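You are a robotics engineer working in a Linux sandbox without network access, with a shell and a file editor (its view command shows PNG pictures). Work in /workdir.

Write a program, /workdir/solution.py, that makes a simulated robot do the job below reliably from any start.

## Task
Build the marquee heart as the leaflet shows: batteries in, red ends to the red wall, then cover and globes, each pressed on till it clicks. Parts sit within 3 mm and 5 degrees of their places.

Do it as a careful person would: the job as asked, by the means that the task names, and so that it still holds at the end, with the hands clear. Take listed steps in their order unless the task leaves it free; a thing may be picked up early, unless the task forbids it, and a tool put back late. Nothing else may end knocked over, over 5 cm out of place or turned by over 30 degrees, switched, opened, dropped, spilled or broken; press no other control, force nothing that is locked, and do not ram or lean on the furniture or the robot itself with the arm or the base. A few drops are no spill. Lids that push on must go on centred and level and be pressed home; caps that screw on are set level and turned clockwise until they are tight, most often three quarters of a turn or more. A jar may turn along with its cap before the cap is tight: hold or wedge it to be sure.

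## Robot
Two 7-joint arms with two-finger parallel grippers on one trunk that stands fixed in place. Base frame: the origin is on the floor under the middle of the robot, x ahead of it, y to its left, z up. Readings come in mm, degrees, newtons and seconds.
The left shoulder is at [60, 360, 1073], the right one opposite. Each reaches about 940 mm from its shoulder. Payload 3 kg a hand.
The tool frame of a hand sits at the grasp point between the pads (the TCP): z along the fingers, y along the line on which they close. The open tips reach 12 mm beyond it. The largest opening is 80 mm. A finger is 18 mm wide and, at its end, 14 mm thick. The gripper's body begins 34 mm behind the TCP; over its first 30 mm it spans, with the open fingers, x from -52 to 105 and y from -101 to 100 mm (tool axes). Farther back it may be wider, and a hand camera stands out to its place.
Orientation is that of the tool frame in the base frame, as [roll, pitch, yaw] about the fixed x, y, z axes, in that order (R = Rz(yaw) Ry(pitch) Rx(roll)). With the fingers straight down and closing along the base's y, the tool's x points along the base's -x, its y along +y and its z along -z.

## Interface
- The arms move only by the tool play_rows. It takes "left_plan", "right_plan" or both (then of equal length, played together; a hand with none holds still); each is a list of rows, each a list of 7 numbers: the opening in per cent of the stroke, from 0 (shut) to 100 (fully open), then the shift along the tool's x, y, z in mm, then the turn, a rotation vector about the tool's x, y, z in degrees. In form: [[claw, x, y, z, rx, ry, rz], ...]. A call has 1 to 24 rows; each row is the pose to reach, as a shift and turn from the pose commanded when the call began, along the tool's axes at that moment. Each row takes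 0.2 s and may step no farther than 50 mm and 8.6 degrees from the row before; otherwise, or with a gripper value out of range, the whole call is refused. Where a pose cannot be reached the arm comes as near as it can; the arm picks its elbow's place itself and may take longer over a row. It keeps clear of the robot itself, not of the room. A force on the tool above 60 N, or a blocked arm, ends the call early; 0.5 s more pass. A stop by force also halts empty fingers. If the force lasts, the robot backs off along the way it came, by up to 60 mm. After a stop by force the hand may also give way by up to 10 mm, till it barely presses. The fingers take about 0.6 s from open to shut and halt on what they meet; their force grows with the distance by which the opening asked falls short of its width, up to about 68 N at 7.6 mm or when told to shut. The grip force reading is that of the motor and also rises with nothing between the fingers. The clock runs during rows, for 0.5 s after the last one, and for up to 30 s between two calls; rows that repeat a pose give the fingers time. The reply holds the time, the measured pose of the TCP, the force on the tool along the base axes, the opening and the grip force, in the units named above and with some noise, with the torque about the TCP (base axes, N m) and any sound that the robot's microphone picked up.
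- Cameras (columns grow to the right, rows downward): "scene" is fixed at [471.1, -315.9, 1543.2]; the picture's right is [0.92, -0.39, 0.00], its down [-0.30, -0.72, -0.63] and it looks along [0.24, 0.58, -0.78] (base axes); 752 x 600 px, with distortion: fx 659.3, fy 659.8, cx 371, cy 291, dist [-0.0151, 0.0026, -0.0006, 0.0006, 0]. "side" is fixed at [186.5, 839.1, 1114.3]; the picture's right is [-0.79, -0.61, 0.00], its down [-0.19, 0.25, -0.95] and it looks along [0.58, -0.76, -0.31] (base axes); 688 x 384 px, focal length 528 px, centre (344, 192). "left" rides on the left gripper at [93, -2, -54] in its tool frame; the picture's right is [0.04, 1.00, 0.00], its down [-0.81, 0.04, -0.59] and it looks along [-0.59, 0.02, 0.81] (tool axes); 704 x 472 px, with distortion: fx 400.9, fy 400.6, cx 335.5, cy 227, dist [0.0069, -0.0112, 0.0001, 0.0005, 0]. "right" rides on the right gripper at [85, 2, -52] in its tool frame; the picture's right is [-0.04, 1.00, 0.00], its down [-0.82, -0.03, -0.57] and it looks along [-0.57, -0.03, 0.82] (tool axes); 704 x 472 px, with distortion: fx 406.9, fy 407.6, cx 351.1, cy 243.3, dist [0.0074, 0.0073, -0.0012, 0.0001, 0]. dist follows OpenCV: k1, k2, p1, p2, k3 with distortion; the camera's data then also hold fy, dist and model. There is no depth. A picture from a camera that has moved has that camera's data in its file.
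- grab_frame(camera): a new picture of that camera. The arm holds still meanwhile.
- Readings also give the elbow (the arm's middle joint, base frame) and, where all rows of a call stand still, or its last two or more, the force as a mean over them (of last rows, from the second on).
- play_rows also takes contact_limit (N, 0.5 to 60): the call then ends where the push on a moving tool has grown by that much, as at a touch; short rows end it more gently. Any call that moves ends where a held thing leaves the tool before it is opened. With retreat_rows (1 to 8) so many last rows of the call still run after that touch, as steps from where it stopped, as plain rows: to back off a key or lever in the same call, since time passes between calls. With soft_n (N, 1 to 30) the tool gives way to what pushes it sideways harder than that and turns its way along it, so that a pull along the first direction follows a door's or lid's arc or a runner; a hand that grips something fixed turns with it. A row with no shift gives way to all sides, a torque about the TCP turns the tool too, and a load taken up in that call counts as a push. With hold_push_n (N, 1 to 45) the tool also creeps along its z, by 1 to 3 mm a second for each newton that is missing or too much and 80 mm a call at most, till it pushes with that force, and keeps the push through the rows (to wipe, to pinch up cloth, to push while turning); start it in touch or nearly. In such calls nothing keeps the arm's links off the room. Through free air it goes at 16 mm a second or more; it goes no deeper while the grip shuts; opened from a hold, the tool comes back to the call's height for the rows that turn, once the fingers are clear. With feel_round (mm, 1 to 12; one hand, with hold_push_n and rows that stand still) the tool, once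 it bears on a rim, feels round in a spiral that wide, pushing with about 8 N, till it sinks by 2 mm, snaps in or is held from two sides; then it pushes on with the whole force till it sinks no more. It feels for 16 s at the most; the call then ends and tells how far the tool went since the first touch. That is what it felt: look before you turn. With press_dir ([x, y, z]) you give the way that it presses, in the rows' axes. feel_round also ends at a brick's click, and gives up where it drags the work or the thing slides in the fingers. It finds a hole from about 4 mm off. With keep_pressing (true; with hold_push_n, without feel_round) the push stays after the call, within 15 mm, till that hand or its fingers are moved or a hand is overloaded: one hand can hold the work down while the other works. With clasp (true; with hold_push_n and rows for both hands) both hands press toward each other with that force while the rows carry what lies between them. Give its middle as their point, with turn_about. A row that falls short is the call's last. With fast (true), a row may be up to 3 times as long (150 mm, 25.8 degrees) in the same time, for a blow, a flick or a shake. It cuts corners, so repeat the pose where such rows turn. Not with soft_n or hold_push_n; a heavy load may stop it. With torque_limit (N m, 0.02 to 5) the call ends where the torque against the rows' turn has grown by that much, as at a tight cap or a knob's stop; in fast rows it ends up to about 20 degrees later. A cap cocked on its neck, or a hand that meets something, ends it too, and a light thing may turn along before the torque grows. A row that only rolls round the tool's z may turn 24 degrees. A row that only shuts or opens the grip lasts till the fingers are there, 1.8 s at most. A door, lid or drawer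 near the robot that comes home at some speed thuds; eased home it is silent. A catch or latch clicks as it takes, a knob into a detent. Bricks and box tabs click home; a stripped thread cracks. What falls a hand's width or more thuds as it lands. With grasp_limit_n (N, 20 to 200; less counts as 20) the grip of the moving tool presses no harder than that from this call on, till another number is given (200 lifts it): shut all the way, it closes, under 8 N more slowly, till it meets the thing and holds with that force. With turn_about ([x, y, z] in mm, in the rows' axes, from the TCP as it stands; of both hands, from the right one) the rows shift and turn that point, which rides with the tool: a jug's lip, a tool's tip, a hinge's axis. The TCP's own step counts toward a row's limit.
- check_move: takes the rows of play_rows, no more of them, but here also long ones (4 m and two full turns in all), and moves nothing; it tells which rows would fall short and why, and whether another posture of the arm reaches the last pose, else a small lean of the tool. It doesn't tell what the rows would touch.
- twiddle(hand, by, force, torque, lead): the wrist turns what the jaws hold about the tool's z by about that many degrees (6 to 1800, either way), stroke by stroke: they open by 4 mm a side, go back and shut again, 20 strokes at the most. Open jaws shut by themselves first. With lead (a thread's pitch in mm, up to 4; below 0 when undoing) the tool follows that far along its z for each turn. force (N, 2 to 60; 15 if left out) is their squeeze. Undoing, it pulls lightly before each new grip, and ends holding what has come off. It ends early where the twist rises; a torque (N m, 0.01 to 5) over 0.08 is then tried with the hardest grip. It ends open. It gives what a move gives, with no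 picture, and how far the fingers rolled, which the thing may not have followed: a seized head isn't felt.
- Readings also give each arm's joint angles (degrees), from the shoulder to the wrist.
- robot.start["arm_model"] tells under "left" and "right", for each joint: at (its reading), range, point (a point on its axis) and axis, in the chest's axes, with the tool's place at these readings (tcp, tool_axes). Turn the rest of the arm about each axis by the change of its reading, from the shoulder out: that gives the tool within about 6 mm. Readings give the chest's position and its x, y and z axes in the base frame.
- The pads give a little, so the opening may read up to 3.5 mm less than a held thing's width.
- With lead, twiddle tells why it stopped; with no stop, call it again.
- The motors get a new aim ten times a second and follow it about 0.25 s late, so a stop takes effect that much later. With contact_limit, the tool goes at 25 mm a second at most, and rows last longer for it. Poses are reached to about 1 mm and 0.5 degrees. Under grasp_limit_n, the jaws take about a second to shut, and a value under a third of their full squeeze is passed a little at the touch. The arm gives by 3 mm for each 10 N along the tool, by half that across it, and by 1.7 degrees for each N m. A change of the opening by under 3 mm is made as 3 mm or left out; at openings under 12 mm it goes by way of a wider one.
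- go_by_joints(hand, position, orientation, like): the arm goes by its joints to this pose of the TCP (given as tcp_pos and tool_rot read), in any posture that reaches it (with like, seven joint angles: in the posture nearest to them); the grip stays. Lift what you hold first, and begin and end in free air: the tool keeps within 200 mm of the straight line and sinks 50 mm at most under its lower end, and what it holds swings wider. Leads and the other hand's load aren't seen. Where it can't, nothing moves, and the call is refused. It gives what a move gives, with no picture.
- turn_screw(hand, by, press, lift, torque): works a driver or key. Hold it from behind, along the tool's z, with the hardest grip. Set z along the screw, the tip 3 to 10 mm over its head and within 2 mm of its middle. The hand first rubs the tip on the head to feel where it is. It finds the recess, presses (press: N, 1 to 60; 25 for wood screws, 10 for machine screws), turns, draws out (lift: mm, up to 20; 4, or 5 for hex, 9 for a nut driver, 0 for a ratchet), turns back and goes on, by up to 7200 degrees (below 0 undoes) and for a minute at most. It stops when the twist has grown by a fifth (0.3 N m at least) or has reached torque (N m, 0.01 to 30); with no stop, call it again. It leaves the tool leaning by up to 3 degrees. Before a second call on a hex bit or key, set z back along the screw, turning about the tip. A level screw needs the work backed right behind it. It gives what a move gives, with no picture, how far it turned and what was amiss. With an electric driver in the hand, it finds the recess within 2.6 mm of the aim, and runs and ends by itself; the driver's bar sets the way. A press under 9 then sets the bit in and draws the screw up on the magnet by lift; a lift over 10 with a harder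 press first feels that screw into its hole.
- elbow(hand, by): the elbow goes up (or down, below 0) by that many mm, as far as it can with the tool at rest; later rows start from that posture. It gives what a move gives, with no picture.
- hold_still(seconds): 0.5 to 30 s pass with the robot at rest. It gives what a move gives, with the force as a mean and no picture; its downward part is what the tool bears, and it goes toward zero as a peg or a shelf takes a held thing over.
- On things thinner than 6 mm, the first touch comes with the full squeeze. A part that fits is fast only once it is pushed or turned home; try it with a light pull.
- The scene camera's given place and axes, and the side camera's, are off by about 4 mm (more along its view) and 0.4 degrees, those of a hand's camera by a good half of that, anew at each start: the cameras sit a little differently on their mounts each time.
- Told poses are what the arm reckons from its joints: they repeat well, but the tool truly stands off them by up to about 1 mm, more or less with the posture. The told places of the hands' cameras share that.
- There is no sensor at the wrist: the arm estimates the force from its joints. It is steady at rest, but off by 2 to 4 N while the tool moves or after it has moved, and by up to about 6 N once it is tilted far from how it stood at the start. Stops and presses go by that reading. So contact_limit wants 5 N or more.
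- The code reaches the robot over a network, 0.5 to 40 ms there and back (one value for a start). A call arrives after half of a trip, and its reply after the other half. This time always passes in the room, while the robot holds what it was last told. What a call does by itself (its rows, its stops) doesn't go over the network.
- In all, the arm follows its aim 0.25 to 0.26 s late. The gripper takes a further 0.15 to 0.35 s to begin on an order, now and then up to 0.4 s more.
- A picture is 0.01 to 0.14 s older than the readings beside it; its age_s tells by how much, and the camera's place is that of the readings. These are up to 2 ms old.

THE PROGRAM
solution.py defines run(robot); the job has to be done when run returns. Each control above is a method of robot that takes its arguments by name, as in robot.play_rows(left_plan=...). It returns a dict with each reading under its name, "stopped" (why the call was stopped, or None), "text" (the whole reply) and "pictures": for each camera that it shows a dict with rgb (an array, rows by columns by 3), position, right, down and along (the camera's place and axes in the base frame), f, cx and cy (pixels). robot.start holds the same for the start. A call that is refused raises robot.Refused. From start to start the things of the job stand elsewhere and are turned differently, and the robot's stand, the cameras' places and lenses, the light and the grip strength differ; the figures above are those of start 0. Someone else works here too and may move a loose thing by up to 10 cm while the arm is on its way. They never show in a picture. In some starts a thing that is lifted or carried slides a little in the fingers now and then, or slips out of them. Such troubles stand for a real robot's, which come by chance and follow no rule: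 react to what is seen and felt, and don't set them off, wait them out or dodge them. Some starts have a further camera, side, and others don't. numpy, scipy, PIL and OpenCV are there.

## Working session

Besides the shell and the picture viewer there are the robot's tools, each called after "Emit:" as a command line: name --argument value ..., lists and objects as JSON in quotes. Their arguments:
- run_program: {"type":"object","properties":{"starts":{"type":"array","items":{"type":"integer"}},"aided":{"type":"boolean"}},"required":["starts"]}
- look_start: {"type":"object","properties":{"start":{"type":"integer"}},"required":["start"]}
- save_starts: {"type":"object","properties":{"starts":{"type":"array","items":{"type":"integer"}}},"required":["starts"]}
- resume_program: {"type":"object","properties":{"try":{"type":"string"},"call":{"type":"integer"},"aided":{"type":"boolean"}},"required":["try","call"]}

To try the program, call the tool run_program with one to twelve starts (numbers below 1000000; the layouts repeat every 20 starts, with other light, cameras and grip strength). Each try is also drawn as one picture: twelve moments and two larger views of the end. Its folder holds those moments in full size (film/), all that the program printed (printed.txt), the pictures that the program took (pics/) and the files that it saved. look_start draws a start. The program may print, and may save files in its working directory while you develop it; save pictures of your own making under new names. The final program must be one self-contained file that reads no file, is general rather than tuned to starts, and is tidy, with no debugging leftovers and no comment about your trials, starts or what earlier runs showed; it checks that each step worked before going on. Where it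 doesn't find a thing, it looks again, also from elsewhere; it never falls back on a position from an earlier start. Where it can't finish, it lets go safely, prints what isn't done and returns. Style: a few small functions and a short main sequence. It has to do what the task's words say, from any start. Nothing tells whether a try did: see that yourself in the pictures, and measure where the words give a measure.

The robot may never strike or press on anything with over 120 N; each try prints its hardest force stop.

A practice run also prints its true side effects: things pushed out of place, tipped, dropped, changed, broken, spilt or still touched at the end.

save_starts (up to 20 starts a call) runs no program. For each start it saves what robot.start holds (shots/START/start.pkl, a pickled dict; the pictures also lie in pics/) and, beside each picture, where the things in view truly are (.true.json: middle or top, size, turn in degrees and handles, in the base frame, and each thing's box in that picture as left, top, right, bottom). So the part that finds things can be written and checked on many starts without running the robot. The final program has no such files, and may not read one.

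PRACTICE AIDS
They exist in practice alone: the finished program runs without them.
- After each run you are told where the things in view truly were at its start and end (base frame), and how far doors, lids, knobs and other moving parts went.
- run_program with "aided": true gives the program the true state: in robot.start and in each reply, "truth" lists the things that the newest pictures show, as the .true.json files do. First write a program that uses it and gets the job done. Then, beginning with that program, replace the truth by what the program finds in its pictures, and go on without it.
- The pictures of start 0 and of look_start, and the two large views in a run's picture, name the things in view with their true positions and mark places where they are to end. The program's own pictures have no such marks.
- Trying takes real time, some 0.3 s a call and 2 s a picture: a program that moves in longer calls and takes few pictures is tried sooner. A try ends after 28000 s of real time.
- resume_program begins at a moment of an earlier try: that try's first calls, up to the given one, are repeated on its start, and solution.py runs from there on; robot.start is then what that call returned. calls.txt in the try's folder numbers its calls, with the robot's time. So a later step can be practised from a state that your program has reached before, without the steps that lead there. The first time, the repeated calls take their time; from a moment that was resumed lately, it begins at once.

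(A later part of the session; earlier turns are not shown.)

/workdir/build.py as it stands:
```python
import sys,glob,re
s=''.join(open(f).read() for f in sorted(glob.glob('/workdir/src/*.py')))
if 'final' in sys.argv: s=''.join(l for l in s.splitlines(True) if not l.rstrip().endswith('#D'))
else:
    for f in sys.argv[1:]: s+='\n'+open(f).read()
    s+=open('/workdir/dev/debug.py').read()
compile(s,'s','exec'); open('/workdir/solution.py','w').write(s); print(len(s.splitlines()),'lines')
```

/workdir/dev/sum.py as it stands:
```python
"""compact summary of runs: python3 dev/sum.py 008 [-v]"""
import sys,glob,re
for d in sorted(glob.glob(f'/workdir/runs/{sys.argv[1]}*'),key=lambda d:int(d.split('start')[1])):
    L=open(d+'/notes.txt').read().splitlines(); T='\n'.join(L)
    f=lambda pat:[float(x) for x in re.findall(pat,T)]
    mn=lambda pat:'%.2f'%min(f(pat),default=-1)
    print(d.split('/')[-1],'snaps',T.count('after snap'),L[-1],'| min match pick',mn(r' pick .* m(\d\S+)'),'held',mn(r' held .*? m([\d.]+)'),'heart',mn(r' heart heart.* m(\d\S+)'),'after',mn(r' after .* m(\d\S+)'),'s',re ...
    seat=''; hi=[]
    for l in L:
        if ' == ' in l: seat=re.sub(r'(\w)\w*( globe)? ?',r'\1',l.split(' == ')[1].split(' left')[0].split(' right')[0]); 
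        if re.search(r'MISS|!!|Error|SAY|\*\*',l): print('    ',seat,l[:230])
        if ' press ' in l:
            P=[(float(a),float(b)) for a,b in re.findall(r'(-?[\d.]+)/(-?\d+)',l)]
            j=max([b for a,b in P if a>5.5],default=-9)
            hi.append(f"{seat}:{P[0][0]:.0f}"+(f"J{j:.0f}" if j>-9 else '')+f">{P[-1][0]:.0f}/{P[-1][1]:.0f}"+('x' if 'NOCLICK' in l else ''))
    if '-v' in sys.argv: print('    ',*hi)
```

Emit:
run_program --starts '[255,256,258,259,260,261,262,263,264,265,266,267]'

```text
start 255: the program ran to its end; ended at 482 s after 407 calls; force stops 0; side effects: none; picture: runs/041_start255/film.png
truly, at the start (base frame, mm): battery middle [646.0, 303.0, 764.0], turned -115.0 degrees; battery middle [683.0, 285.0, 764.0], turned -115.0 degrees; battery cover middle [572.0, -213.0, 760.0], turned 126.0 degrees; white globe middle [782.0, 299.0, 775.0], turned -106.0 degrees; white globe middle [753.0, -192.0, 775.0], turned 42.0 degrees; white globe middle [746.0, -253.0, 775.0], turned -7.0 degrees; white globe middle [839.0, 233.0, 775.0], turned -69.0 degrees; gold globe middle [692.0, -185.0, 775.0], turned 172.0 degrees; gold globe middle [778.0, 237.0, 775.0], turned -142.0 degrees; gold globe middle [685.0, -246.0, 775.0], turned 112.0 degrees; gold globe middle [843.0, 295.0, 775.0], turned -136.0 degrees; globe holder middle [719.0, -219.0, 755.0], turned -97.0 degrees; marquee heart middle [718.0, 71.0, 762.0], turned -147.0 degrees; leaflet middle [998.0, -102.0, 881.0], turned -101.0 degrees; pink mailer left front ear middle [654.0, 811.0, 750.0], turned to -0.0 degrees (shut 90.0, open 0.0)
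truly, at the end (base frame, mm): battery middle [725.0, 55.0, 772.0], turned -148.0 degrees; battery middle [709.0, 79.0, 772.0], turned -147.0 degrees; battery cover middle [717.0, 67.0, 773.0], turned -147.0 degrees; white globe middle [823.0, 100.0, 785.0], turned -118.0 degrees; white globe middle [643.0, -16.0, 785.0], turned 60.0 degrees; white globe middle [669.0, 140.0, 785.0], turned 10.0 degrees; white globe middle [748.0, 19.0, 785.0], turned -96.0 degrees; gold globe middle [651.0, 63.0, 785.0], turned -127.0 degrees; gold globe middle [747.0, 126.0, 785.0], turned -124.0 degrees; gold globe middle [709.0, -41.0, 785.0], turned 129.0 degrees; gold globe middle [819.0, 30.0, 785.0], turned -163.0 degrees; sugar tin middle [778.0, 442.0, 759.0], turned -63.0 degrees
truly, parts that move: pink mailer left front ear turns from 90 (shut) to 0 (open) degrees: -0 at the start, -0 to -0 on the way, -0 at the end; pink mailer front wall turns from 90 (shut) to 0 (open) degrees: 0 at the start, 0 to 0 on the way, 0 at the end

start 256: the program ran to its end; ended at 651 s after 552 calls; force stops 0; side effects: none; picture: runs/041_start256/film.png
truly, at the start (base frame, mm): battery middle [616.0, 201.0, 751.0], turned 107.0 degrees; battery middle [654.0, 213.0, 751.0], turned 107.0 degrees; battery cover middle [564.0, -269.0, 747.0], turned -6.0 degrees; white globe middle [735.0, 240.0, 761.0], turned -73.0 degrees; white globe middle [746.0, 182.0, 761.0], turned 5.0 degrees; white globe middle [764.0, -269.0, 761.0], turned -126.0 degrees; white globe middle [803.0, 193.0, 761.0], turned -48.0 degrees; gold globe middle [793.0, 251.0, 761.0], turned -65.0 degrees; gold globe middle [767.0, -327.0, 761.0], turned -106.0 degrees; gold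 globe middle [823.0, -266.0, 761.0], turned -97.0 degrees; gold globe middle [826.0, -324.0, 761.0], turned 165.0 degrees; battery rest middle [636.0, 206.0, 744.0], turned -73.0 degrees; globe holder middle [795.0, -296.0, 742.0], turned -87.0 degrees; marquee heart middle [685.0, -55.0, 749.0], turned -51.0 degrees; globe holder middle [769.0, 217.0, 742.0], turned -80.0 degrees; sugar tin middle [669.0, 427.0, 746.0], turned -62.0 degrees
truly, at the end (base frame, mm): battery middle [680.0, -61.0, 758.0], turned -50.0 degrees; battery middle [701.0, -44.0, 758.0], turned -50.0 degrees; battery cover middle [690.0, -53.0, 759.0], turned -51.0 degrees; white globe middle [647.0, 44.0, 771.0], turned -93.0 degrees; white globe middle [626.0, -106.0, 771.0], turned -14.0 degrees; white globe middle [777.0, -113.0, 771.0], turned -102.0 degrees; white globe middle [732.0, -17.0, 771.0], turned -23.0 degrees; gold globe middle [701.0, -115.0, 771.0], turned -101.0 degrees; gold globe middle [793.0, -48.0, 771.0], turned -81.0 degrees; gold globe middle [713.0, 48.0, 771.0], turned -71.0 degrees; gold globe middle [631.0, -30.0, 771.0], turned -169.0 degrees; pink mailer right wall top middle [580.0, 562.0, 738.0], turned to 0.0 degrees (shut 90.0, open 0.0); pink mailer right inner wall middle [563.0, 530.0, 738.0], turned to 0.0 degrees (shut 90.0, open 0.0); pink mailer right outer wall middle [598.0, 594.0, 738.0], turned to -0.0 degrees (shut 90.0, open 0.0); pink mailer right front ear middle [523.0, 647.0, 738.0], turned to -0.0 degrees (shut 90.0, open 0.0); pink mailer right back ear middle [683.0, 561.0, 738.0], turned to 0.0 degrees (shut 90.0, open 0.0)
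truly, parts that move: pink mailer right inner wall turns from 90 (shut) to 0 (open) degrees: 0 at the start, 0 to 0 on the way, 0 at the end; pink mailer right back ear turns from 90 (shut) to 0 (open) degrees: 0 at the start, 0 to 0 on the way, 0 at the end; pink mailer right lid wing turns from 90 (shut) to 0 (open) degrees: 0 at the start, 0 to 0 on the way, 0 at the end; pink mailer right wall top turns from 90 (shut) to 0 (open) degrees: 0 at the start, 0 to 0 on the way, 0 at the end; pink mailer right outer wall turns from 90 (shut) to 0 (open) degrees: -0 at the start, -0 to -0 on the way, -0 at the end; pink mailer right front ear turns from 90 (shut) to 0 (open) degrees: -0 at the start, -0 to -0 on the way, -0 at the end

start 258: the program ran to its end; ended at 459 s after 403 calls; force stops 0; side effects: none; picture: runs/041_start258/film.png
truly, at the start (base frame, mm): battery middle [638.0, 45.0, 756.0], turned 93.0 degrees; battery middle [679.0, 47.0, 756.0], turned 93.0 degrees; battery cover middle [544.0, -409.0, 753.0], turned 162.0 degrees; white globe middle [684.0, -416.0, 767.0], turned 154.0 degrees; white globe middle [716.0, -495.0, 767.0], turned 151.0 degrees; white globe middle [843.0, 32.0, 767.0], turned -38.0 degrees; white globe middle [740.0, -440.0, 767.0], turned 80.0 degrees; gold globe middle [783.0, 37.0, 767.0], turned 37.0 degrees; gold globe middle [660.0, -472.0, 767.0], turned -74.0 degrees; gold globe middle [838.0, -28.0, 767.0], turned 22.0 degrees; gold globe middle [777.0, -23.0, 767.0], turned 143.0 degrees; globe holder middle [700.0, -456.0, 747.0], turned -113.0 degrees; pink mailer right front ear middle [722.0, 451.0, 743.0], turned to -0.0 degrees (shut 90.0, open 0.0); marquee heart middle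 [697.0, -155.0, 754.0], turned -146.0 degrees; pink mailer front wall middle [773.0, 555.0, 743.0], turned to 0.0 degrees (shut 90.0, open 0.0)
truly, at the end (base frame, mm): battery middle [705.0, -171.0, 765.0], turned -145.0 degrees; battery middle [689.0, -148.0, 764.0], turned -146.0 degrees; battery cover middle [697.0, -159.0, 765.0], turned -146.0 degrees; white globe middle [729.0, -206.0, 777.0], turned 143.0 degrees; white globe middle [801.0, -124.0, 777.0], turned -174.0 degrees; white globe middle [649.0, -88.0, 777.0], turned -49.0 degrees; white globe middle [626.0, -243.0, 777.0], turned 98.0 degrees; gold globe middle [798.0, -193.0, 777.0], turned 26.0 degrees; gold globe middle [726.0, -101.0, 777.0], turned -25.0 degrees; gold globe middle [632.0, -164.0, 777.0], turned -5.0 degrees; gold globe middle [691.0, -266.0, 777.0], turned 132.0 degrees; globe holder middle [700.0, -456.0, 747.0], turned -113.0 degrees; pink mailer right front ear middle [722.0, 451.0, 743.0], turned to -0.0 degrees (shut 90.0, open 0.0); pink mailer front wall middle [773.0, 555.0, 743.0], turned to 0.0 degrees (shut 90.0, open 0.0)
truly, parts that move: pink mailer right front ear turns from 90 (shut) to 0 (open) degrees: -0 at the start, -0 to -0 on the way, -0 at the end; pink mailer front wall turns from 90 (shut) to 0 (open) degrees: 0 at the start, 0 to 0 on the way, 0 at the end; pink mailer right inner wall turns from 90 (shut) to 0 (open) degrees: 0 at the start, 0 to 0 on the way, 0 at the end; pink mailer right wall top turns from 90 (shut) to 0 (open) degrees: 0 at the start, 0 to 0 on the way, 0 at the end; pink mailer right outer wall turns from 90 (shut) to 0 (open) degrees: -0 at the start, -0 to -0 on the way, -0 at the end

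start 259: the program ran to its end; ended at 600 s after 503 calls; force stops 0; side effects: none; picture: runs/041_start259/film.png
truly, at the start (base frame, mm): battery middle [641.0, 141.0, 753.0], turned -104.0 degrees; battery middle [680.0, 131.0, 753.0], turned -104.0 degrees; battery cover middle [671.0, -286.0, 749.0], turned 103.0 degrees; white globe middle [762.0, -300.0, 763.0], turned -84.0 degrees; white globe middle [803.0, 89.0, 763.0], turned -114.0 degrees; white globe middle [862.0, 100.0, 763.0], turned 67.0 degrees; white globe middle [739.0, -356.0, 763.0], turned 1.0 degrees; gold globe middle [792.0, 148.0, 763.0], turned 123.0 degrees; gold globe middle [794.0, -379.0, 763.0], turned -180.0 degrees; gold globe middle [817.0, -323.0, 763.0], turned -125.0 degrees; gold globe middle [851.0, 159.0, 763.0], turned -91.0 degrees; globe holder middle [778.0, -340.0, 744.0], turned -112.0 degrees; battery rest middle [660.0, 136.0, 746.0], turned -104.0 degrees; globe holder middle [827.0, 124.0, 744.0], turned -79.0 degrees; sugar tin middle [833.0, 345.0, 747.0], turned -115.0 degrees; marquee heart middle [794.0, -49.0, 751.0], turned -129.0 degrees
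truly, at the end (base frame, mm): battery middle [755.0, -27.0, 761.0], turned -130.0 degrees; battery middle [777.0, -45.0, 761.0], turned -129.0 degrees; battery cover middle [766.0, -36.0, 761.0], turned 51.0 degrees; white globe middle [723.0, -135.0, 773.0], turned -64.0 degrees; white globe middle [700.0, 18.0, 773.0], turned -93.0 degrees; white globe middle [855.0, 27.0, 773.0], turned 42.0 degrees; white globe middle [810.0, -71.0, 773.0], turned 7.0 degrees; gold globe middle [777.0, 28.0, 773.0], turned 84.0 degrees; gold globe middle [872.0, -40.0, 773.0], turned -144.0 degrees; gold globe middle [791.0, -139.0, 773.0], turned -104.0 degrees; gold globe middle [706.0, -59.0, 773.0], turned -116.0 degrees; pink mailer right inner wall middle [767.0, 548.0, 740.0], turned to 0.0 degrees (shut 90.0, open 0.0)
truly, parts that move: pink mailer right inner wall turns from 90 (shut) to 0 (open) degrees: 0 at the start, 0 to 0 on the way, 0 at the end; pink mailer right wall top turns from 90 (shut) to 0 (open) degrees: 0 at the start, 0 to 0 on the way, 0 at the end; pink mailer right lid wing turns from 90 (shut) to 0 (open) degrees: 0 at the start, 0 to 0 on the way, 0 at the end
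cover: the part is no longer there

start 260: the program ran to its end; ended at 557 s after 484 calls; force stops 0; side effects: none; picture: runs/041_start260/film.png
truly, at the start (base frame, mm): battery middle [651.0, -70.0, 758.0], turned -105.0 degrees; battery middle [689.0, -80.0, 758.0], turned -105.0 degrees; battery cover middle [652.0, 427.0, 755.0], turned -7.0 degrees; white globe middle [777.0, 496.0, 769.0], turned 62.0 degrees; white globe middle [763.0, 438.0, 769.0], turned -82.0 degrees; white globe middle [777.0, 14.0, 769.0], turned 163.0 degrees; white globe middle [786.0, -44.0, 769.0], turned 25.0 degrees; gold globe middle [835.0, 24.0, 769.0], turned -42.0 degrees; gold globe middle [820.0, 425.0, 769.0], turned 6.0 degrees; gold globe middle [834.0, 482.0, 769.0], turned 127.0 degrees; gold globe middle [844.0, -34.0, 769.0], turned 17.0 degrees; sugar tin middle [671.0, 598.0, 754.0], turned -85.0 degrees; globe holder middle [799.0, 460.0, 749.0], turned -104.0 degrees; marquee heart middle [754.0, 145.0, 757.0], turned -27.0 degrees
truly, at the end (base frame, mm): battery middle [748.0, 137.0, 766.0], turned -27.0 degrees; battery middle [760.0, 162.0, 766.0], turned -28.0 degrees; battery cover middle [754.0, 149.0, 767.0], turned -28.0 degrees; white globe middle [676.0, 222.0, 778.0], turned 34.0 degrees; white globe middle [779.0, 198.0, 778.0], turned -50.0 degrees; white globe middle [858.0, 128.0, 778.0], turned 165.0 degrees; white globe middle [716.0, 75.0, 778.0], turned 29.0 degrees; gold globe middle [788.0, 96.0, 778.0], turned -54.0 degrees; gold globe middle [847.0, 194.0, 778.0], turned -8.0 degrees; gold globe middle [736.0, 252.0, 778.0], turned 99.0 degrees; gold globe middle [691.0, 147.0, 778.0], turned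 20.0 degrees; sugar tin middle [671.0, 598.0, 754.0], turned -85.0 degrees; pink mailer right inner wall middle [609.0, 698.0, 745.0], turned to 0.0 degrees (shut 90.0, open 0.0); pink mailer right wall top middle [606.0, 735.0, 745.0], turned to 0.0 degrees (shut 90.0, open 0.0); pink mailer right outer wall middle [603.0, 771.0, 745.0], turned to -0.0 degrees (shut 90.0, open 0.0); pink mailer right front ear middle [511.0, 775.0, 745.0], turned to -0.0 degrees (shut 90.0, open 0.0)
truly, parts that move: pink mailer right inner wall turns from 90 (shut) to 0 (open) degrees: 0 at the start, 0 to 0 on the way, 0 at the end; pink mailer right wall top turns from 90 (shut) to 0 (open) degrees: 0 at the start, 0 to 0 on the way, 0 at the end; pink mailer right outer wall turns from 90 (shut) to 0 (open) degrees: -0 at the start, -0 to -0 on the way, -0 at the end; pink mailer right front ear turns from 90 (shut) to 0 (open) degrees: -0 at the start, -0 to -0 on the way, -0 at the end

start 261: the program ran to its end; ended at 495 s after 423 calls; force stops 0; side effects: none; picture: runs/041_start261/film.png
truly, at the start (base frame, mm): battery middle [606.0, -99.0, 760.0], turned 81.0 degrees; battery middle [565.0, -93.0, 760.0], turned 81.0 degrees; battery cover middle [592.0, 401.0, 756.0], turned 18.0 degrees; white globe middle [790.0, -88.0, 770.0], turned -12.0 degrees; white globe middle [776.0, -29.0, 770.0], turned 22.0 degrees; white globe middle [776.0, 434.0, 770.0], turned -153.0 degrees; white globe middle [717.0, -43.0, 770.0], turned -107.0 degrees; gold globe middle [802.0, 379.0, 770.0], turned 56.0 degrees; gold globe middle [731.0, -102.0, 770.0], turned 121.0 degrees; gold globe middle [747.0, 353.0, 770.0], turned -30.0 degrees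; gold globe middle [721.0, 408.0, 770.0], turned -95.0 degrees; battery rest middle [586.0, -96.0, 752.0], turned 81.0 degrees; globe holder middle [754.0, -65.0, 751.0], turned -76.0 degrees; pink mailer right front ear middle [482.0, 785.0, 746.0], turned to -0.0 degrees (shut 90.0, open 0.0); pink mailer right inner wall middle [520.0, 667.0, 746.0], turned to 0.0 degrees (shut 90.0, open 0.0); pink mailer right wall top middle [538.0, 699.0, 746.0], turned to 0.0 degrees (shut 90.0, open 0.0)
truly, at the end (base frame, mm): battery middle [731.0, 143.0, 767.0], turned -30.0 degrees; battery middle [717.0, 119.0, 767.0], turned -29.0 degrees; battery cover middle [724.0, 131.0, 768.0], turned -31.0 degrees; white globe middle [680.0, 57.0, 780.0], turned 3.0 degrees; white globe middle [648.0, 210.0, 780.0], turned 37.0 degrees; white globe middle [830.0, 103.0, 780.0], turned -169.0 degrees; white globe middle [753.0, 180.0, 780.0], turned -63.0 degrees; gold globe middle [756.0, 75.0, 780.0], turned 25.0 degrees; gold globe middle [712.0, 237.0, 780.0], turned 135.0 degrees; gold globe middle [823.0, 171.0, 780.0], turned -45.0 degrees; gold globe middle [659.0, 132.0, 780.0], turned -110.0 degrees; sugar tin middle [626.0, 633.0, 754.0], turned -113.0 degrees; pink mailer right inner wall middle [520.0, 667.0, 746.0], turned to 0.0 degrees (shut 90.0, open 0.0); pink mailer right wall top middle [538.0, 699.0, 746.0], turned to 0.0 degrees (shut 90.0, open 0.0); pink mailer right back ear middle [641.0, 695.0, 746.0], turned to 0.0 degrees (shut 90.0, open 0.0); pink mailer right outer wall middle [556.0, 731.0, 746.0], turned to -0.0 degrees (shut 90.0, open 0.0)
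truly, parts that move: pink mailer right front ear turns from 90 (shut) to 0 (open) degrees: -0 at the start, -0 to -0 on the way, -0 at the end; pink mailer right inner wall turns from 90 (shut) to 0 (open) degrees: 0 at the start, 0 to 0 on the way, 0 at the end; pink mailer right wall top turns from 90 (shut) to 0 (open) degrees: 0 at the start, 0 to 0 on the way, 0 at the end; pink mailer right back ear turns from 90 (shut) to 0 (open) degrees: 0 at the start, 0 to 0 on the way, 0 at the end; pink mailer right outer wall turns from 90 (shut) to 0 (open) degrees: -0 at the start, -0 to -0 on the way, -0 at the end; pink mailer right lid wing turns from 90 (shut) to 0 (open) degrees: 0 at the start, 0 to 0 on the way, 0 at the end; pink mailer tuck flap turns from 90 (shut) to 0 (open) degrees: -0 at the start, -0 to -0 on the way, -0 at the end

start 262: the program ran to its end; ended at 448 s after 390 calls; force stops 0; side effects: none; picture: runs/041_start262/film.png
truly, at the start (base frame, mm): battery middle [808.0, -447.0, 755.0], turned 134.0 degrees; battery middle [778.0, -476.0, 755.0], turned 134.0 degrees; battery cover middle [661.0, 55.0, 752.0], turned 174.0 degrees; white globe middle [793.0, 76.0, 766.0], turned -89.0 degrees; white globe middle [702.0, -412.0, 766.0], turned 117.0 degrees; white globe middle [839.0, 37.0, 766.0], turned 146.0 degrees; white globe middle [638.0, -468.0, 766.0], turned 64.0 degrees; gold globe middle [642.0, -408.0, 766.0], turned -120.0 degrees; gold globe middle [800.0, -9.0, 766.0], turned 109.0 degrees; gold globe middle [698.0, -472.0, 766.0], turned -48.0 degrees; gold globe middle [754.0, 30.0, 766.0], turned 30.0 degrees; sugar tin middle [771.0, 228.0, 749.0], turned 72.0 degrees; globe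 holder middle [797.0, 33.0, 746.0], turned -130.0 degrees; globe holder middle [670.0, -440.0, 746.0], turned -94.0 degrees; pink mailer right lid wing middle [885.0, 351.0, 742.0], turned to 0.0 degrees (shut 90.0, open 0.0); pink mailer right inner wall middle [702.0, 444.0, 742.0], turned to 0.0 degrees (shut 90.0, open 0.0)
truly, at the end (base frame, mm): battery middle [740.0, -220.0, 763.0], turned -92.0 degrees; battery middle [768.0, -221.0, 763.0], turned -92.0 degrees; battery cover middle [754.0, -221.0, 764.0], turned 88.0 degrees; white globe middle [810.0, -223.0, 776.0], turned -136.0 degrees; white globe middle [787.0, -117.0, 776.0], turned 130.0 degrees; white globe middle [668.0, -218.0, 776.0], turned 144.0 degrees; white globe middle [779.0, -327.0, 776.0], turned 59.0 degrees; gold globe middle [724.0, -163.0, 776.0], turned -107.0 degrees; gold globe middle [719.0, -276.0, 776.0], turned 107.0 degrees; gold globe middle [841.0, -160.0, 776.0], turned -20.0 degrees; gold globe middle [836.0, -288.0, 776.0], turned 13.0 degrees; globe holder middle [670.0, -440.0, 746.0], turned -94.0 degrees; pink mailer right front ear middle [715.0, 567.0, 742.0], turned to -0.0 degrees (shut 90.0, open 0.0); pink mailer right inner wall middle [702.0, 444.0, 742.0], turned to 0.0 degrees (shut 90.0, open 0.0); pink mailer right wall top middle [731.0, 466.0, 742.0], turned to 0.0 degrees (shut 90.0, open 0.0); pink mailer right outer wall middle [761.0, 488.0, 742.0], turned to -0.0 degrees (shut 90.0, open 0.0)
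truly, parts that move: pink mailer right lid wing turns from 90 (shut) to 0 (open) degrees: 0 at the start, 0 to 0 on the way, 0 at the end; pink mailer right inner wall turns from 90 (shut) to 0 (open) degrees: 0 at the start, 0 to 0 on the way, 0 at the end; pink mailer right wall top turns from 90 (shut) to 0 (open) degrees: 0 at the start, 0 to 0 on the way, 0 at the end; pink mailer right outer wall turns from 90 (shut) to 0 (open) degrees: -0 at the start, -0 to -0 on the way, -0 at the end; pink mailer right back ear turns from 90 (shut) to 0 (open) degrees: 0 at the start, 0 to 0 on the way, 0 at the end; pink mailer right front ear turns from 90 (shut) to 0 (open) degrees: -0 at the start, -0 to -0 on the way, -0 at the end

start 263: the program ran to its end; ended at 545 s after 441 calls; force stops 0; side effects: none; picture: runs/041_start263/film.png
truly, at the start (base frame, mm): battery middle [626.0, 328.0, 762.0], turned -103.0 degrees; battery middle [666.0, 318.0, 762.0], turned -103.0 degrees; battery cover middle [699.0, -162.0, 759.0], turned -68.0 degrees; white globe middle [834.0, -84.0, 773.0], turned 58.0 degrees; white globe middle [749.0, 378.0, 773.0], turned -158.0 degrees; white globe middle [861.0, -139.0, 773.0], turned 84.0 degrees; white globe middle [732.0, 437.0, 773.0], turned -3.0 degrees; gold globe middle [779.0, -111.0, 773.0], turned 57.0 degrees; gold globe middle [806.0, -166.0, 773.0], turned 145.0 degrees; gold globe middle [807.0, 394.0, 773.0], turned -153.0 degrees; gold globe middle [791.0, 453.0, 773.0], turned 43.0 degrees; battery rest middle [645.0, 323.0, 755.0], turned -103.0 degrees; sugar tin middle [688.0, 537.0, 757.0], turned -143.0 degrees
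truly, at the end (base frame, mm): battery middle [704.0, 77.0, 770.0], turned -47.0 degrees; battery middle [725.0, 96.0, 770.0], turned -47.0 degrees; battery cover middle [714.0, 86.0, 771.0], turned -47.0 degrees; white globe middle [650.0, 28.0, 783.0], turned 56.0 degrees; white globe middle [808.0, 27.0, 783.0], turned 169.0 degrees; white globe middle [664.0, 185.0, 783.0], turned 99.0 degrees; white globe middle [757.0, 125.0, 783.0], turned 10.0 degrees; gold globe middle [729.0, 22.0, 783.0], turned 99.0 degrees; gold globe middle [652.0, 106.0, 783.0], turned 172.0 degrees; gold globe middle [822.0, 96.0, 783.0], turned -171.0 degrees; gold globe middle [734.0, 192.0, 783.0], turned 26.0 degrees; sugar tin middle [688.0, 537.0, 757.0], turned -143.0 degrees; pink mailer right inner wall middle [690.0, 608.0, 749.0], turned to 0.0 degrees (shut 90.0, open 0.0)
truly, parts that move: pink mailer right inner wall turns from 90 (shut) to 0 (open) degrees: 0 at the start, 0 to 0 on the way, 0 at the end; pink mailer right front ear turns from 90 (shut) to 0 (open) degrees: -0 at the start, -0 to -0 on the way, -0 at the end; pink mailer right wall top turns from 90 (shut) to 0 (open) degrees: 0 at the start, 0 to 0 on the way, 0 at the end; pink mailer right outer wall turns from 90 (shut) to 0 (open) degrees: -0 at the start, -0 to -0 on the way, -0 at the end

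start 264: the program ran to its end; ended at 496 s after 424 calls; force stops 0; side effects: none; picture: runs/041_start264/film.png
truly, at the start (base frame, mm): battery middle [618.0, 28.0, 745.0], turned -137.0 degrees; battery middle [645.0, -1.0, 745.0], turned -137.0 degrees; battery cover middle [485.0, -454.0, 741.0], turned 81.0 degrees; white globe middle [748.0, 53.0, 755.0], turned -92.0 degrees; white globe middle [760.0, -4.0, 755.0], turned -25.0 degrees; white globe middle [806.0, 65.0, 755.0], turned -39.0 degrees; white globe middle [817.0, 7.0, 755.0], turned -91.0 degrees; gold globe middle [632.0, -410.0, 755.0], turned 20.0 degrees; gold globe middle [634.0, -468.0, 755.0], turned 17.0 degrees; gold globe middle [691.0, -408.0, 755.0], turned -31.0 degrees; gold globe middle [693.0, -466.0, 755.0], turned -35.0 degrees; globe holder middle [662.0, -438.0, 736.0], turned -88.0 degrees; marquee heart middle [668.0, -207.0, 743.0], turned -55.0 degrees; pink mailer left front ear middle [714.0, 514.0, 732.0], turned to -0.0 degrees (shut 90.0, open 0.0); pink mailer left inner wall middle [746.0, 634.0, 732.0], turned to -0.0 degrees (shut 90.0, open 0.0); pink mailer left wall top middle [766.0, 603.0, 732.0], turned to -0.0 degrees (shut 90.0, open 0.0)
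truly, at the end (base frame, mm): battery middle [657.0, -211.0, 752.0], turned -55.0 degrees; battery middle [680.0, -196.0, 752.0], turned -55.0 degrees; battery cover middle [669.0, -203.0, 753.0], turned 125.0 degrees; white globe middle [601.0, -251.0, 765.0], turned -117.0 degrees; white globe middle [750.0, -271.0, 765.0], turned -50.0 degrees; white globe middle [633.0, -104.0, 765.0], turned -65.0 degrees; white globe middle [713.0, -172.0, 765.0], turned -101.0 degrees; gold globe middle [611.0, -177.0, 765.0], turned 40.0 degrees; gold globe middle [700.0, -105.0, 765.0], turned 38.0 degrees; gold globe middle [772.0, -207.0, 765.0], turned -26.0 degrees; gold globe middle [675.0, -266.0, 765.0], turned -59.0 degrees; globe holder middle [662.0, -438.0, 736.0], turned -88.0 degrees
truly, parts that move: pink mailer left front ear turns from 90 (shut) to 0 (open) degrees: -0 at the start, -0 to -0 on the way, -0 at the end; pink mailer left inner wall turns from 90 (shut) to 0 (open) degrees: -0 at the start, -0 to -0 on the way, -0 at the end; pink mailer left wall top turns from 90 (shut) to 0 (open) degrees: -0 at the start, -0 to -0 on the way, -0 at the end; pink mailer front wall turns from 90 (shut) to 0 (open) degrees: 0 at the start, 0 to 0 on the way, 0 at the end; pink mailer right front ear turns from 90 (shut) to 0 (open) degrees: -0 at the start, -0 to -0 on the way, -0 at the end; pink mailer right inner wall turns from 90 (shut) to 0 (open) degrees: 0 at the start, 0 to 0 on the way, 0 at the end

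start 265: the program ran to its end; ended at 614 s after 506 calls; force stops 0; side effects: none; picture: runs/041_start265/film.png
truly, at the start (base frame, mm): battery middle [620.0, 169.0, 751.0], turned -124.0 degrees; battery middle [653.0, 146.0, 751.0], turned -124.0 degrees; battery cover middle [774.0, -361.0, 748.0], turned -71.0 degrees; white globe middle [792.0, 229.0, 762.0], turned 173.0 degrees; white globe middle [660.0, -312.0, 762.0], turned -141.0 degrees; white globe middle [599.0, -313.0, 762.0], turned 72.0 degrees; white globe middle [800.0, 143.0, 762.0], turned -123.0 degrees; gold globe middle [598.0, -252.0, 762.0], turned 71.0 degrees; gold globe middle [839.0, 190.0, 762.0], turned 131.0 degrees; gold globe middle [659.0, -251.0, 762.0], turned -50.0 degrees; gold globe middle [754.0, 182.0, 762.0], turned -30.0 degrees; globe holder middle [629.0, -282.0, 742.0], turned -89.0 degrees; battery rest middle [636.0, 158.0, 744.0], turned -124.0 degrees; marquee heart middle [740.0, -62.0, 750.0], turned -153.0 degrees; globe holder middle [796.0, 186.0, 742.0], turned -130.0 degrees; sugar tin middle [778.0, 329.0, 746.0], turned -117.0 degrees
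truly, at the end (base frame, mm): battery middle [736.0, -52.0, 759.0], turned -152.0 degrees; battery middle [749.0, -77.0, 760.0], turned -152.0 degrees; battery cover middle [743.0, -65.0, 760.0], turned 28.0 degrees; white globe middle [703.0, 11.0, 772.0], turned 155.0 degrees; white globe middle [769.0, -115.0, 772.0], turned -171.0 degrees; white globe middle [850.0, -42.0, 772.0], turned 98.0 degrees; white globe middle [663.0, -140.0, 772.0], turned -141.0 degrees; gold globe middle [839.0, -110.0, 772.0], turned 84.0 degrees; gold globe middle [678.0, -63.0, 772.0], turned 114.0 degrees; gold globe middle [725.0, -170.0, 772.0], turned -52.0 degrees; gold globe middle [778.0, -10.0, 772.0], turned -18.0 degrees; pink mailer left front ear middle [707.0, 678.0, 738.0], turned to -0.0 degrees (shut 90.0, open 0.0); pink mailer front wall middle [767.0, 579.0, 738.0], turned to 0.0 degrees (shut 90.0, open 0.0)
truly, parts that move: pink mailer right front ear turns from 90 (shut) to 0 (open) degrees: -0 at the start, -0 to -0 on the way, -0 at the end; pink mailer front wall turns from 90 (shut) to 0 (open) degrees: 0 at the start, 0 to 0 on the way, 0 at the end; pink mailer left front ear turns from 90 (shut) to 0 (open) degrees: -0 at the start, -0 to -0 on the way, -0 at the end; pink mailer right inner wall turns from 90 (shut) to 0 (open) degrees: 0 at the start, 0 to 0 on the way, 0 at the end

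start 266: the program ran to its end; ended at 576 s after 493 calls; force stops 0; side effects: none; picture: runs/041_start266/film.png
truly, at the start (base frame, mm): battery middle [643.0, 212.0, 756.0], turned 87.0 degrees; battery middle [683.0, 210.0, 756.0], turned 87.0 degrees; battery cover middle [604.0, -250.0, 753.0], turned 110.0 degrees; white globe middle [713.0, -267.0, 767.0], turned 174.0 degrees; white globe middle [793.0, 197.0, 767.0], turned -111.0 degrees; white globe middle [849.0, 261.0, 767.0], turned 113.0 degrees; white globe middle [790.0, -230.0, 767.0], turned -121.0 degrees; gold globe middle [733.0, -210.0, 767.0], turned 142.0 degrees; gold globe middle [789.0, 257.0, 767.0], turned -91.0 degrees; gold globe middle [853.0, 202.0, 767.0], turned 156.0 degrees; gold globe middle [770.0, -287.0, 767.0], turned 6.0 degrees; battery rest middle [663.0, 211.0, 749.0], turned -93.0 degrees; globe holder middle [752.0, -249.0, 748.0], turned -109.0 degrees; globe holder middle [821.0, 229.0, 748.0], turned -85.0 degrees; marquee heart middle [761.0, 20.0, 755.0], turned -100.0 degrees
truly, at the end (base frame, mm): battery middle [778.0, 19.0, 764.0], turned -100.0 degrees; battery middle [750.0, 23.0, 764.0], turned -100.0 degrees; battery cover middle [764.0, 21.0, 765.0], turned 80.0 degrees; white globe middle [680.0, 35.0, 777.0], turned -166.0 degrees; white globe middle [819.0, 11.0, 777.0], turned -135.0 degrees; white globe middle [810.0, 119.0, 777.0], turned 88.0 degrees; white globe middle [775.0, -87.0, 777.0], turned -101.0 degrees; gold globe middle [723.0, -29.0, 777.0], turned 147.0 degrees; gold globe middle [858.0, 70.0, 777.0], turned -115.0 degrees; gold globe middle [742.0, 82.0, 777.0], turned 131.0 degrees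; gold globe middle [836.0, -56.0, 777.0], turned 41.0 degrees; pink mailer right inner wall middle [615.0, 644.0, 743.0], turned to 0.0 degrees (shut 90.0, open 0.0); pink mailer right outer wall middle [676.0, 683.0, 743.0], turned to -0.0 degrees (shut 90.0, open 0.0); pink mailer right back ear middle [735.0, 613.0, 743.0], turned to 0.0 degrees (shut 90.0, open 0.0); pink mailer right front ear middle [636.0, 766.0, 743.0], turned to -0.0 degrees (shut 90.0, open 0.0)
truly, parts that move: pink mailer right lid wing turns from 90 (shut) to 0 (open) degrees: 0 at the start, 0 to 0 on the way, 0 at the end; pink mailer right back ear turns from 90 (shut) to 0 (open) degrees: 0 at the start, 0 to 0 on the way, 0 at the end; pink mailer right inner wall turns from 90 (shut) to 0 (open) degrees: 0 at the start, 0 to 0 on the way, 0 at the end; pink mailer right wall top turns from 90 (shut) to 0 (open) degrees: 0 at the start, 0 to 0 on the way, 0 at the end; pink mailer right outer wall turns from 90 (shut) to 0 (open) degrees: -0 at the start, -0 to -0 on the way, -0 at the end; pink mailer right front ear turns from 90 (shut) to 0 (open) degrees: -0 at the start, -0 to -0 on the way, -0 at the end; pink mailer tuck flap turns from 90 (shut) to 0 (open) degrees: -0 at the start, -0 to -0 on the way, -0 at the end

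start 267: the program ran to its end; ended at 568 s after 464 calls; force stops 0; side effects: none; picture: runs/041_start267/film.png
truly, at the start (base frame, mm): battery middle [621.0, -112.0, 748.0], turned 140.0 degrees; battery middle [595.0, -143.0, 748.0], turned 140.0 degrees; battery cover middle [632.0, 308.0, 744.0], turned 172.0 degrees; white globe middle [807.0, -133.0, 758.0], turned -36.0 degrees; white globe middle [816.0, 324.0, 758.0], turned 126.0 degrees; white globe middle [737.0, -182.0, 758.0], turned -77.0 degrees; white globe middle [796.0, -193.0, 758.0], turned -15.0 degrees; gold globe middle [748.0, -122.0, 758.0], turned 51.0 degrees; gold globe middle [824.0, 384.0, 758.0], turned -141.0 degrees; gold globe middle [764.0, 391.0, 758.0], turned 106.0 degrees; gold globe middle [756.0, 332.0, 758.0], turned -153.0 degrees; battery rest middle [608.0, -127.0, 741.0], turned 140.0 degrees; globe holder middle [772.0, -157.0, 739.0], turned -101.0 degrees; sugar tin middle [686.0, 538.0, 743.0], turned 44.0 degrees; globe holder middle [790.0, 358.0, 739.0], turned -97.0 degrees; marquee heart middle [771.0, 122.0, 746.0], turned -110.0 degrees
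truly, at the end (base frame, mm): battery middle [760.0, 125.0, 756.0], turned -109.0 degrees; battery middle [787.0, 116.0, 756.0], turned -110.0 degrees; battery cover middle [773.0, 121.0, 756.0], turned 70.0 degrees; white globe middle [693.0, 150.0, 769.0], turned -11.0 degrees; white globe middle [837.0, 210.0, 769.0], turned 106.0 degrees; white globe middle [827.0, 101.0, 769.0], turned -36.0 degrees; white globe middle [765.0, 12.0, 769.0], turned -5.0 degrees; gold globe middle [724.0, 79.0, 769.0], turned 76.0 degrees; gold globe middle [762.0, 185.0, 769.0], turned -176.0 degrees; gold globe middle [875.0, 152.0, 769.0], turned 86.0 degrees; gold globe middle [831.0, 31.0, 769.0], turned -173.0 degrees; sugar tin middle [686.0, 538.0, 743.0], turned 44.0 degrees; pink mailer right inner wall middle [593.0, 712.0, 734.0], turned to 0.0 degrees (shut 90.0, open 0.0); pink mailer right wall top middle [612.0, 742.0, 734.0], turned to 0.0 degrees (shut 90.0, open 0.0)
truly, parts that move: pink mailer right inner wall turns from 90 (shut) to 0 (open) degrees: 0 at the start, 0 to 0 on the way, 0 at the end; pink mailer right wall top turns from 90 (shut) to 0 (open) degrees: 0 at the start, 0 to 0 on the way, 0 at the end; pink mailer right lid wing turns from 90 (shut) to 0 (open) degrees: 0 at the start, 0 to 0 on the way, 0 at the end; pink mailer right back ear turns from 90 (shut) to 0 (open) degrees: 0 at the start, 0 to 0 on the way, 0 at the end
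```

```bash
cd /workdir && python3 dev/sum.py 041 | grep -v "\*\* slid #" | cut -c1-170; grep -n " near \| survey" runs/041_start259/notes.txt | sed -E 's/(white|gold|battery)\[[^]]*\] y[^ ]* m[0-9.]* //g' | head -12
```

```text
041_start255 snaps 11 c407 t482 end cpu 23.2 | min match pick 0.79 held 0.89 heart 0.84 after 0.68 s ['1.045']
041_start256 snaps 11 c552 t651 end cpu 26.5 | min match pick 0.90 held 0.76 heart 0.89 after 0.87 s ['0.998']
041_start258 snaps 11 c403 t459 end cpu 27.5 | min match pick 0.81 held 0.80 heart 0.85 after 0.89 s ['1.029']
041_start259 snaps 11 c503 t600 end cpu 31.5 | min match pick 0.77 held 0.86 heart 0.85 after 0.86 s ['1.020']
     c c119 t141 near ** higher #21
     c c119 t141 MISS the part is no longer there
     c c166 t204 ** slid heart [-32.9 13.5 0.25] [1.20 -3.0 -0.30]
041_start260 snaps 11 c484 t557 end cpu 23.0 | min match pick 0.89 held 0.83 heart 0.82 after 0.80 s ['1.003']
041_start261 snaps 11 c423 t494 end cpu 25.8 | min match pick 0.96 held 0.68 heart 0.87 after 0.78 s ['1.029']
041_start262 snaps 11 c390 t448 end cpu 22.6 | min match pick 0.87 held 0.77 heart 0.86 after 0.88 s ['1.029']
041_start263 snaps 11 c441 t545 end cpu 24.1 | min match pick 0.87 held 0.88 heart 0.91 after 0.74 s ['1.041']
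041_start264 snaps 11 c424 t496 end cpu 29.4 | min match pick 0.84 held 0.85 heart 0.87 after 0.84 s ['0.995']
041_start265 snaps 11 c506 t614 end cpu 31.7 | min match pick 0.82 held 0.74 heart 0.82 after 0.71 s ['1.033']
041_start266 snaps 11 c493 t576 end cpu 27.0 | min match pick 0.85 held 0.82 heart 0.86 after 0.79 s ['1.019']
041_start267 snaps 11 c464 t568 end cpu 24.3 | min match pick 0.97 held 0.78 heart 0.83 after 0.79 s ['1.027']
4:c30 t38 survey #7
5:c33 t44 survey cover[672.8 -283.7 751.2] y103.7 m0.96 #10
7:c38 t54 near  #11
19:c71 t90 near  #15
32:c115 t138 near  #20
33:c119 t141 near ** higher #21
35:c123 t149 survey cover[623.1 -195.9 750.5] y102.2 m0.73 #22
36:c127 t158 survey cover[626.3 -195.2 750.5] y102.0 m0.77 #23
38:c131 t164 near cover[625.0 -195.6 750.0] y102.3 m0.84  #24
52:c175 t219 near  #29
64:c212 t261 near  #33
76:c242 t292 near  #37
```

```bash
cd /workdir && python3 build.py final && (python3 -m pyflakes solution.py 2>&1 | head); grep -n "note(\|#D\|truth\|open(\|pickle" solution.py; awk 'length>120{print FILENAME":"FNR": "length}' solution.py; python3 - <<'E'
import ast,re,collections
s=open('solution.py').read(); t=ast.parse(s)
words=collections.Counter(re.findall(r'\w+',s))
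names=set()
for n in ast.walk(t):
    if isinstance(n,(ast.FunctionDef,ast.ClassDef)): names.add(n.name)
    if isinstance(n,ast.Name) and isinstance(n.ctx,ast.Store): names.add(n.id)
    if isinstance(n,ast.alias): names.add(n.asname or n.name)
    if isinstance(n,ast.Attribute) and isinstance(n.ctx,ast.Store): names.add(n.attr)
print('used once:',[n for n in names if words[n]<2])
for f in ast.walk(t):
    if isinstance(f,ast.FunctionDef):
        st={n.id for n in ast.walk(f) if isinstance(n,ast.Name) and isinstance(n.ctx,ast.Store)}|{a.arg for a in f.args.args}
        ld={n.id for n in ast.walk(f) if isinstance(n,ast.Name) and isinstance(n.ctx,ast.Load)}
        if st-ld-{'_'}: print(f.name,'unused',st-ld)
        if f.end_lineno-f.lineno>20: print(f.name,f.end_lineno-f.lineno+1)
E
awk 'length>120{print}' solution.py
```

```text
1169 lines
python3.13: No module named pyflakes
solution.py:329: 127
solution.py:488: 122
solution.py:499: 126
solution.py:565: 121
solution.py:710: 122
solution.py:718: 128
solution.py:760: 121
solution.py:860: 121
solution.py:884: 124
used once: ['run']
fit 30
park unused {'self'}
    ragged = [block((-11, 11), (-opening / 2 - 2, opening / 2 + 2), (-7, 13)), block((-12, -6), (-opening, opening), (-9, -4))]
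    return best_fit(views, part, (8, 8, 8, turn, turn, turn, 0), 4, solids=SOLIDS[part.kind][:1 + (part.kind == "cover")])
                     part.clouds()[:1], SOLIDS[part.kind][1:]) for yaw, tilt in product(range(0, 360, 10), (LYING, 105, 135))]
        rows = [np.r_[100 * self.opening / FULL_OPEN, carry(inv(tool), frame[:3, 3]), turn_between(tool, frame)].tolist()
        return (points[:, 2] - np.maximum(self.heights[rows, columns], self.table + 2 * (points[:, 0] - self.back))).min()
    cost = np.exp((stretch - 690) / 5) + np.exp((abs(twist - 135) - 155) / 4.5) + abs(twist - 15) / 90 + np.exp((lean - 42) / 2)
                for arm, heading, lean in product(arms, range(0, 360, 15), range(0, 33, 4))), key=lambda way: cost(*way))
                 if thing.kind in kinds and norm((thing.place - self.nearer(thing.place).shoulder)[:2]) < EASY_REACH + 40
        return Relief(self.heart, self.loose + [self.seated(seat) for seat in self.done if seat.kind != "battery"], without)
```

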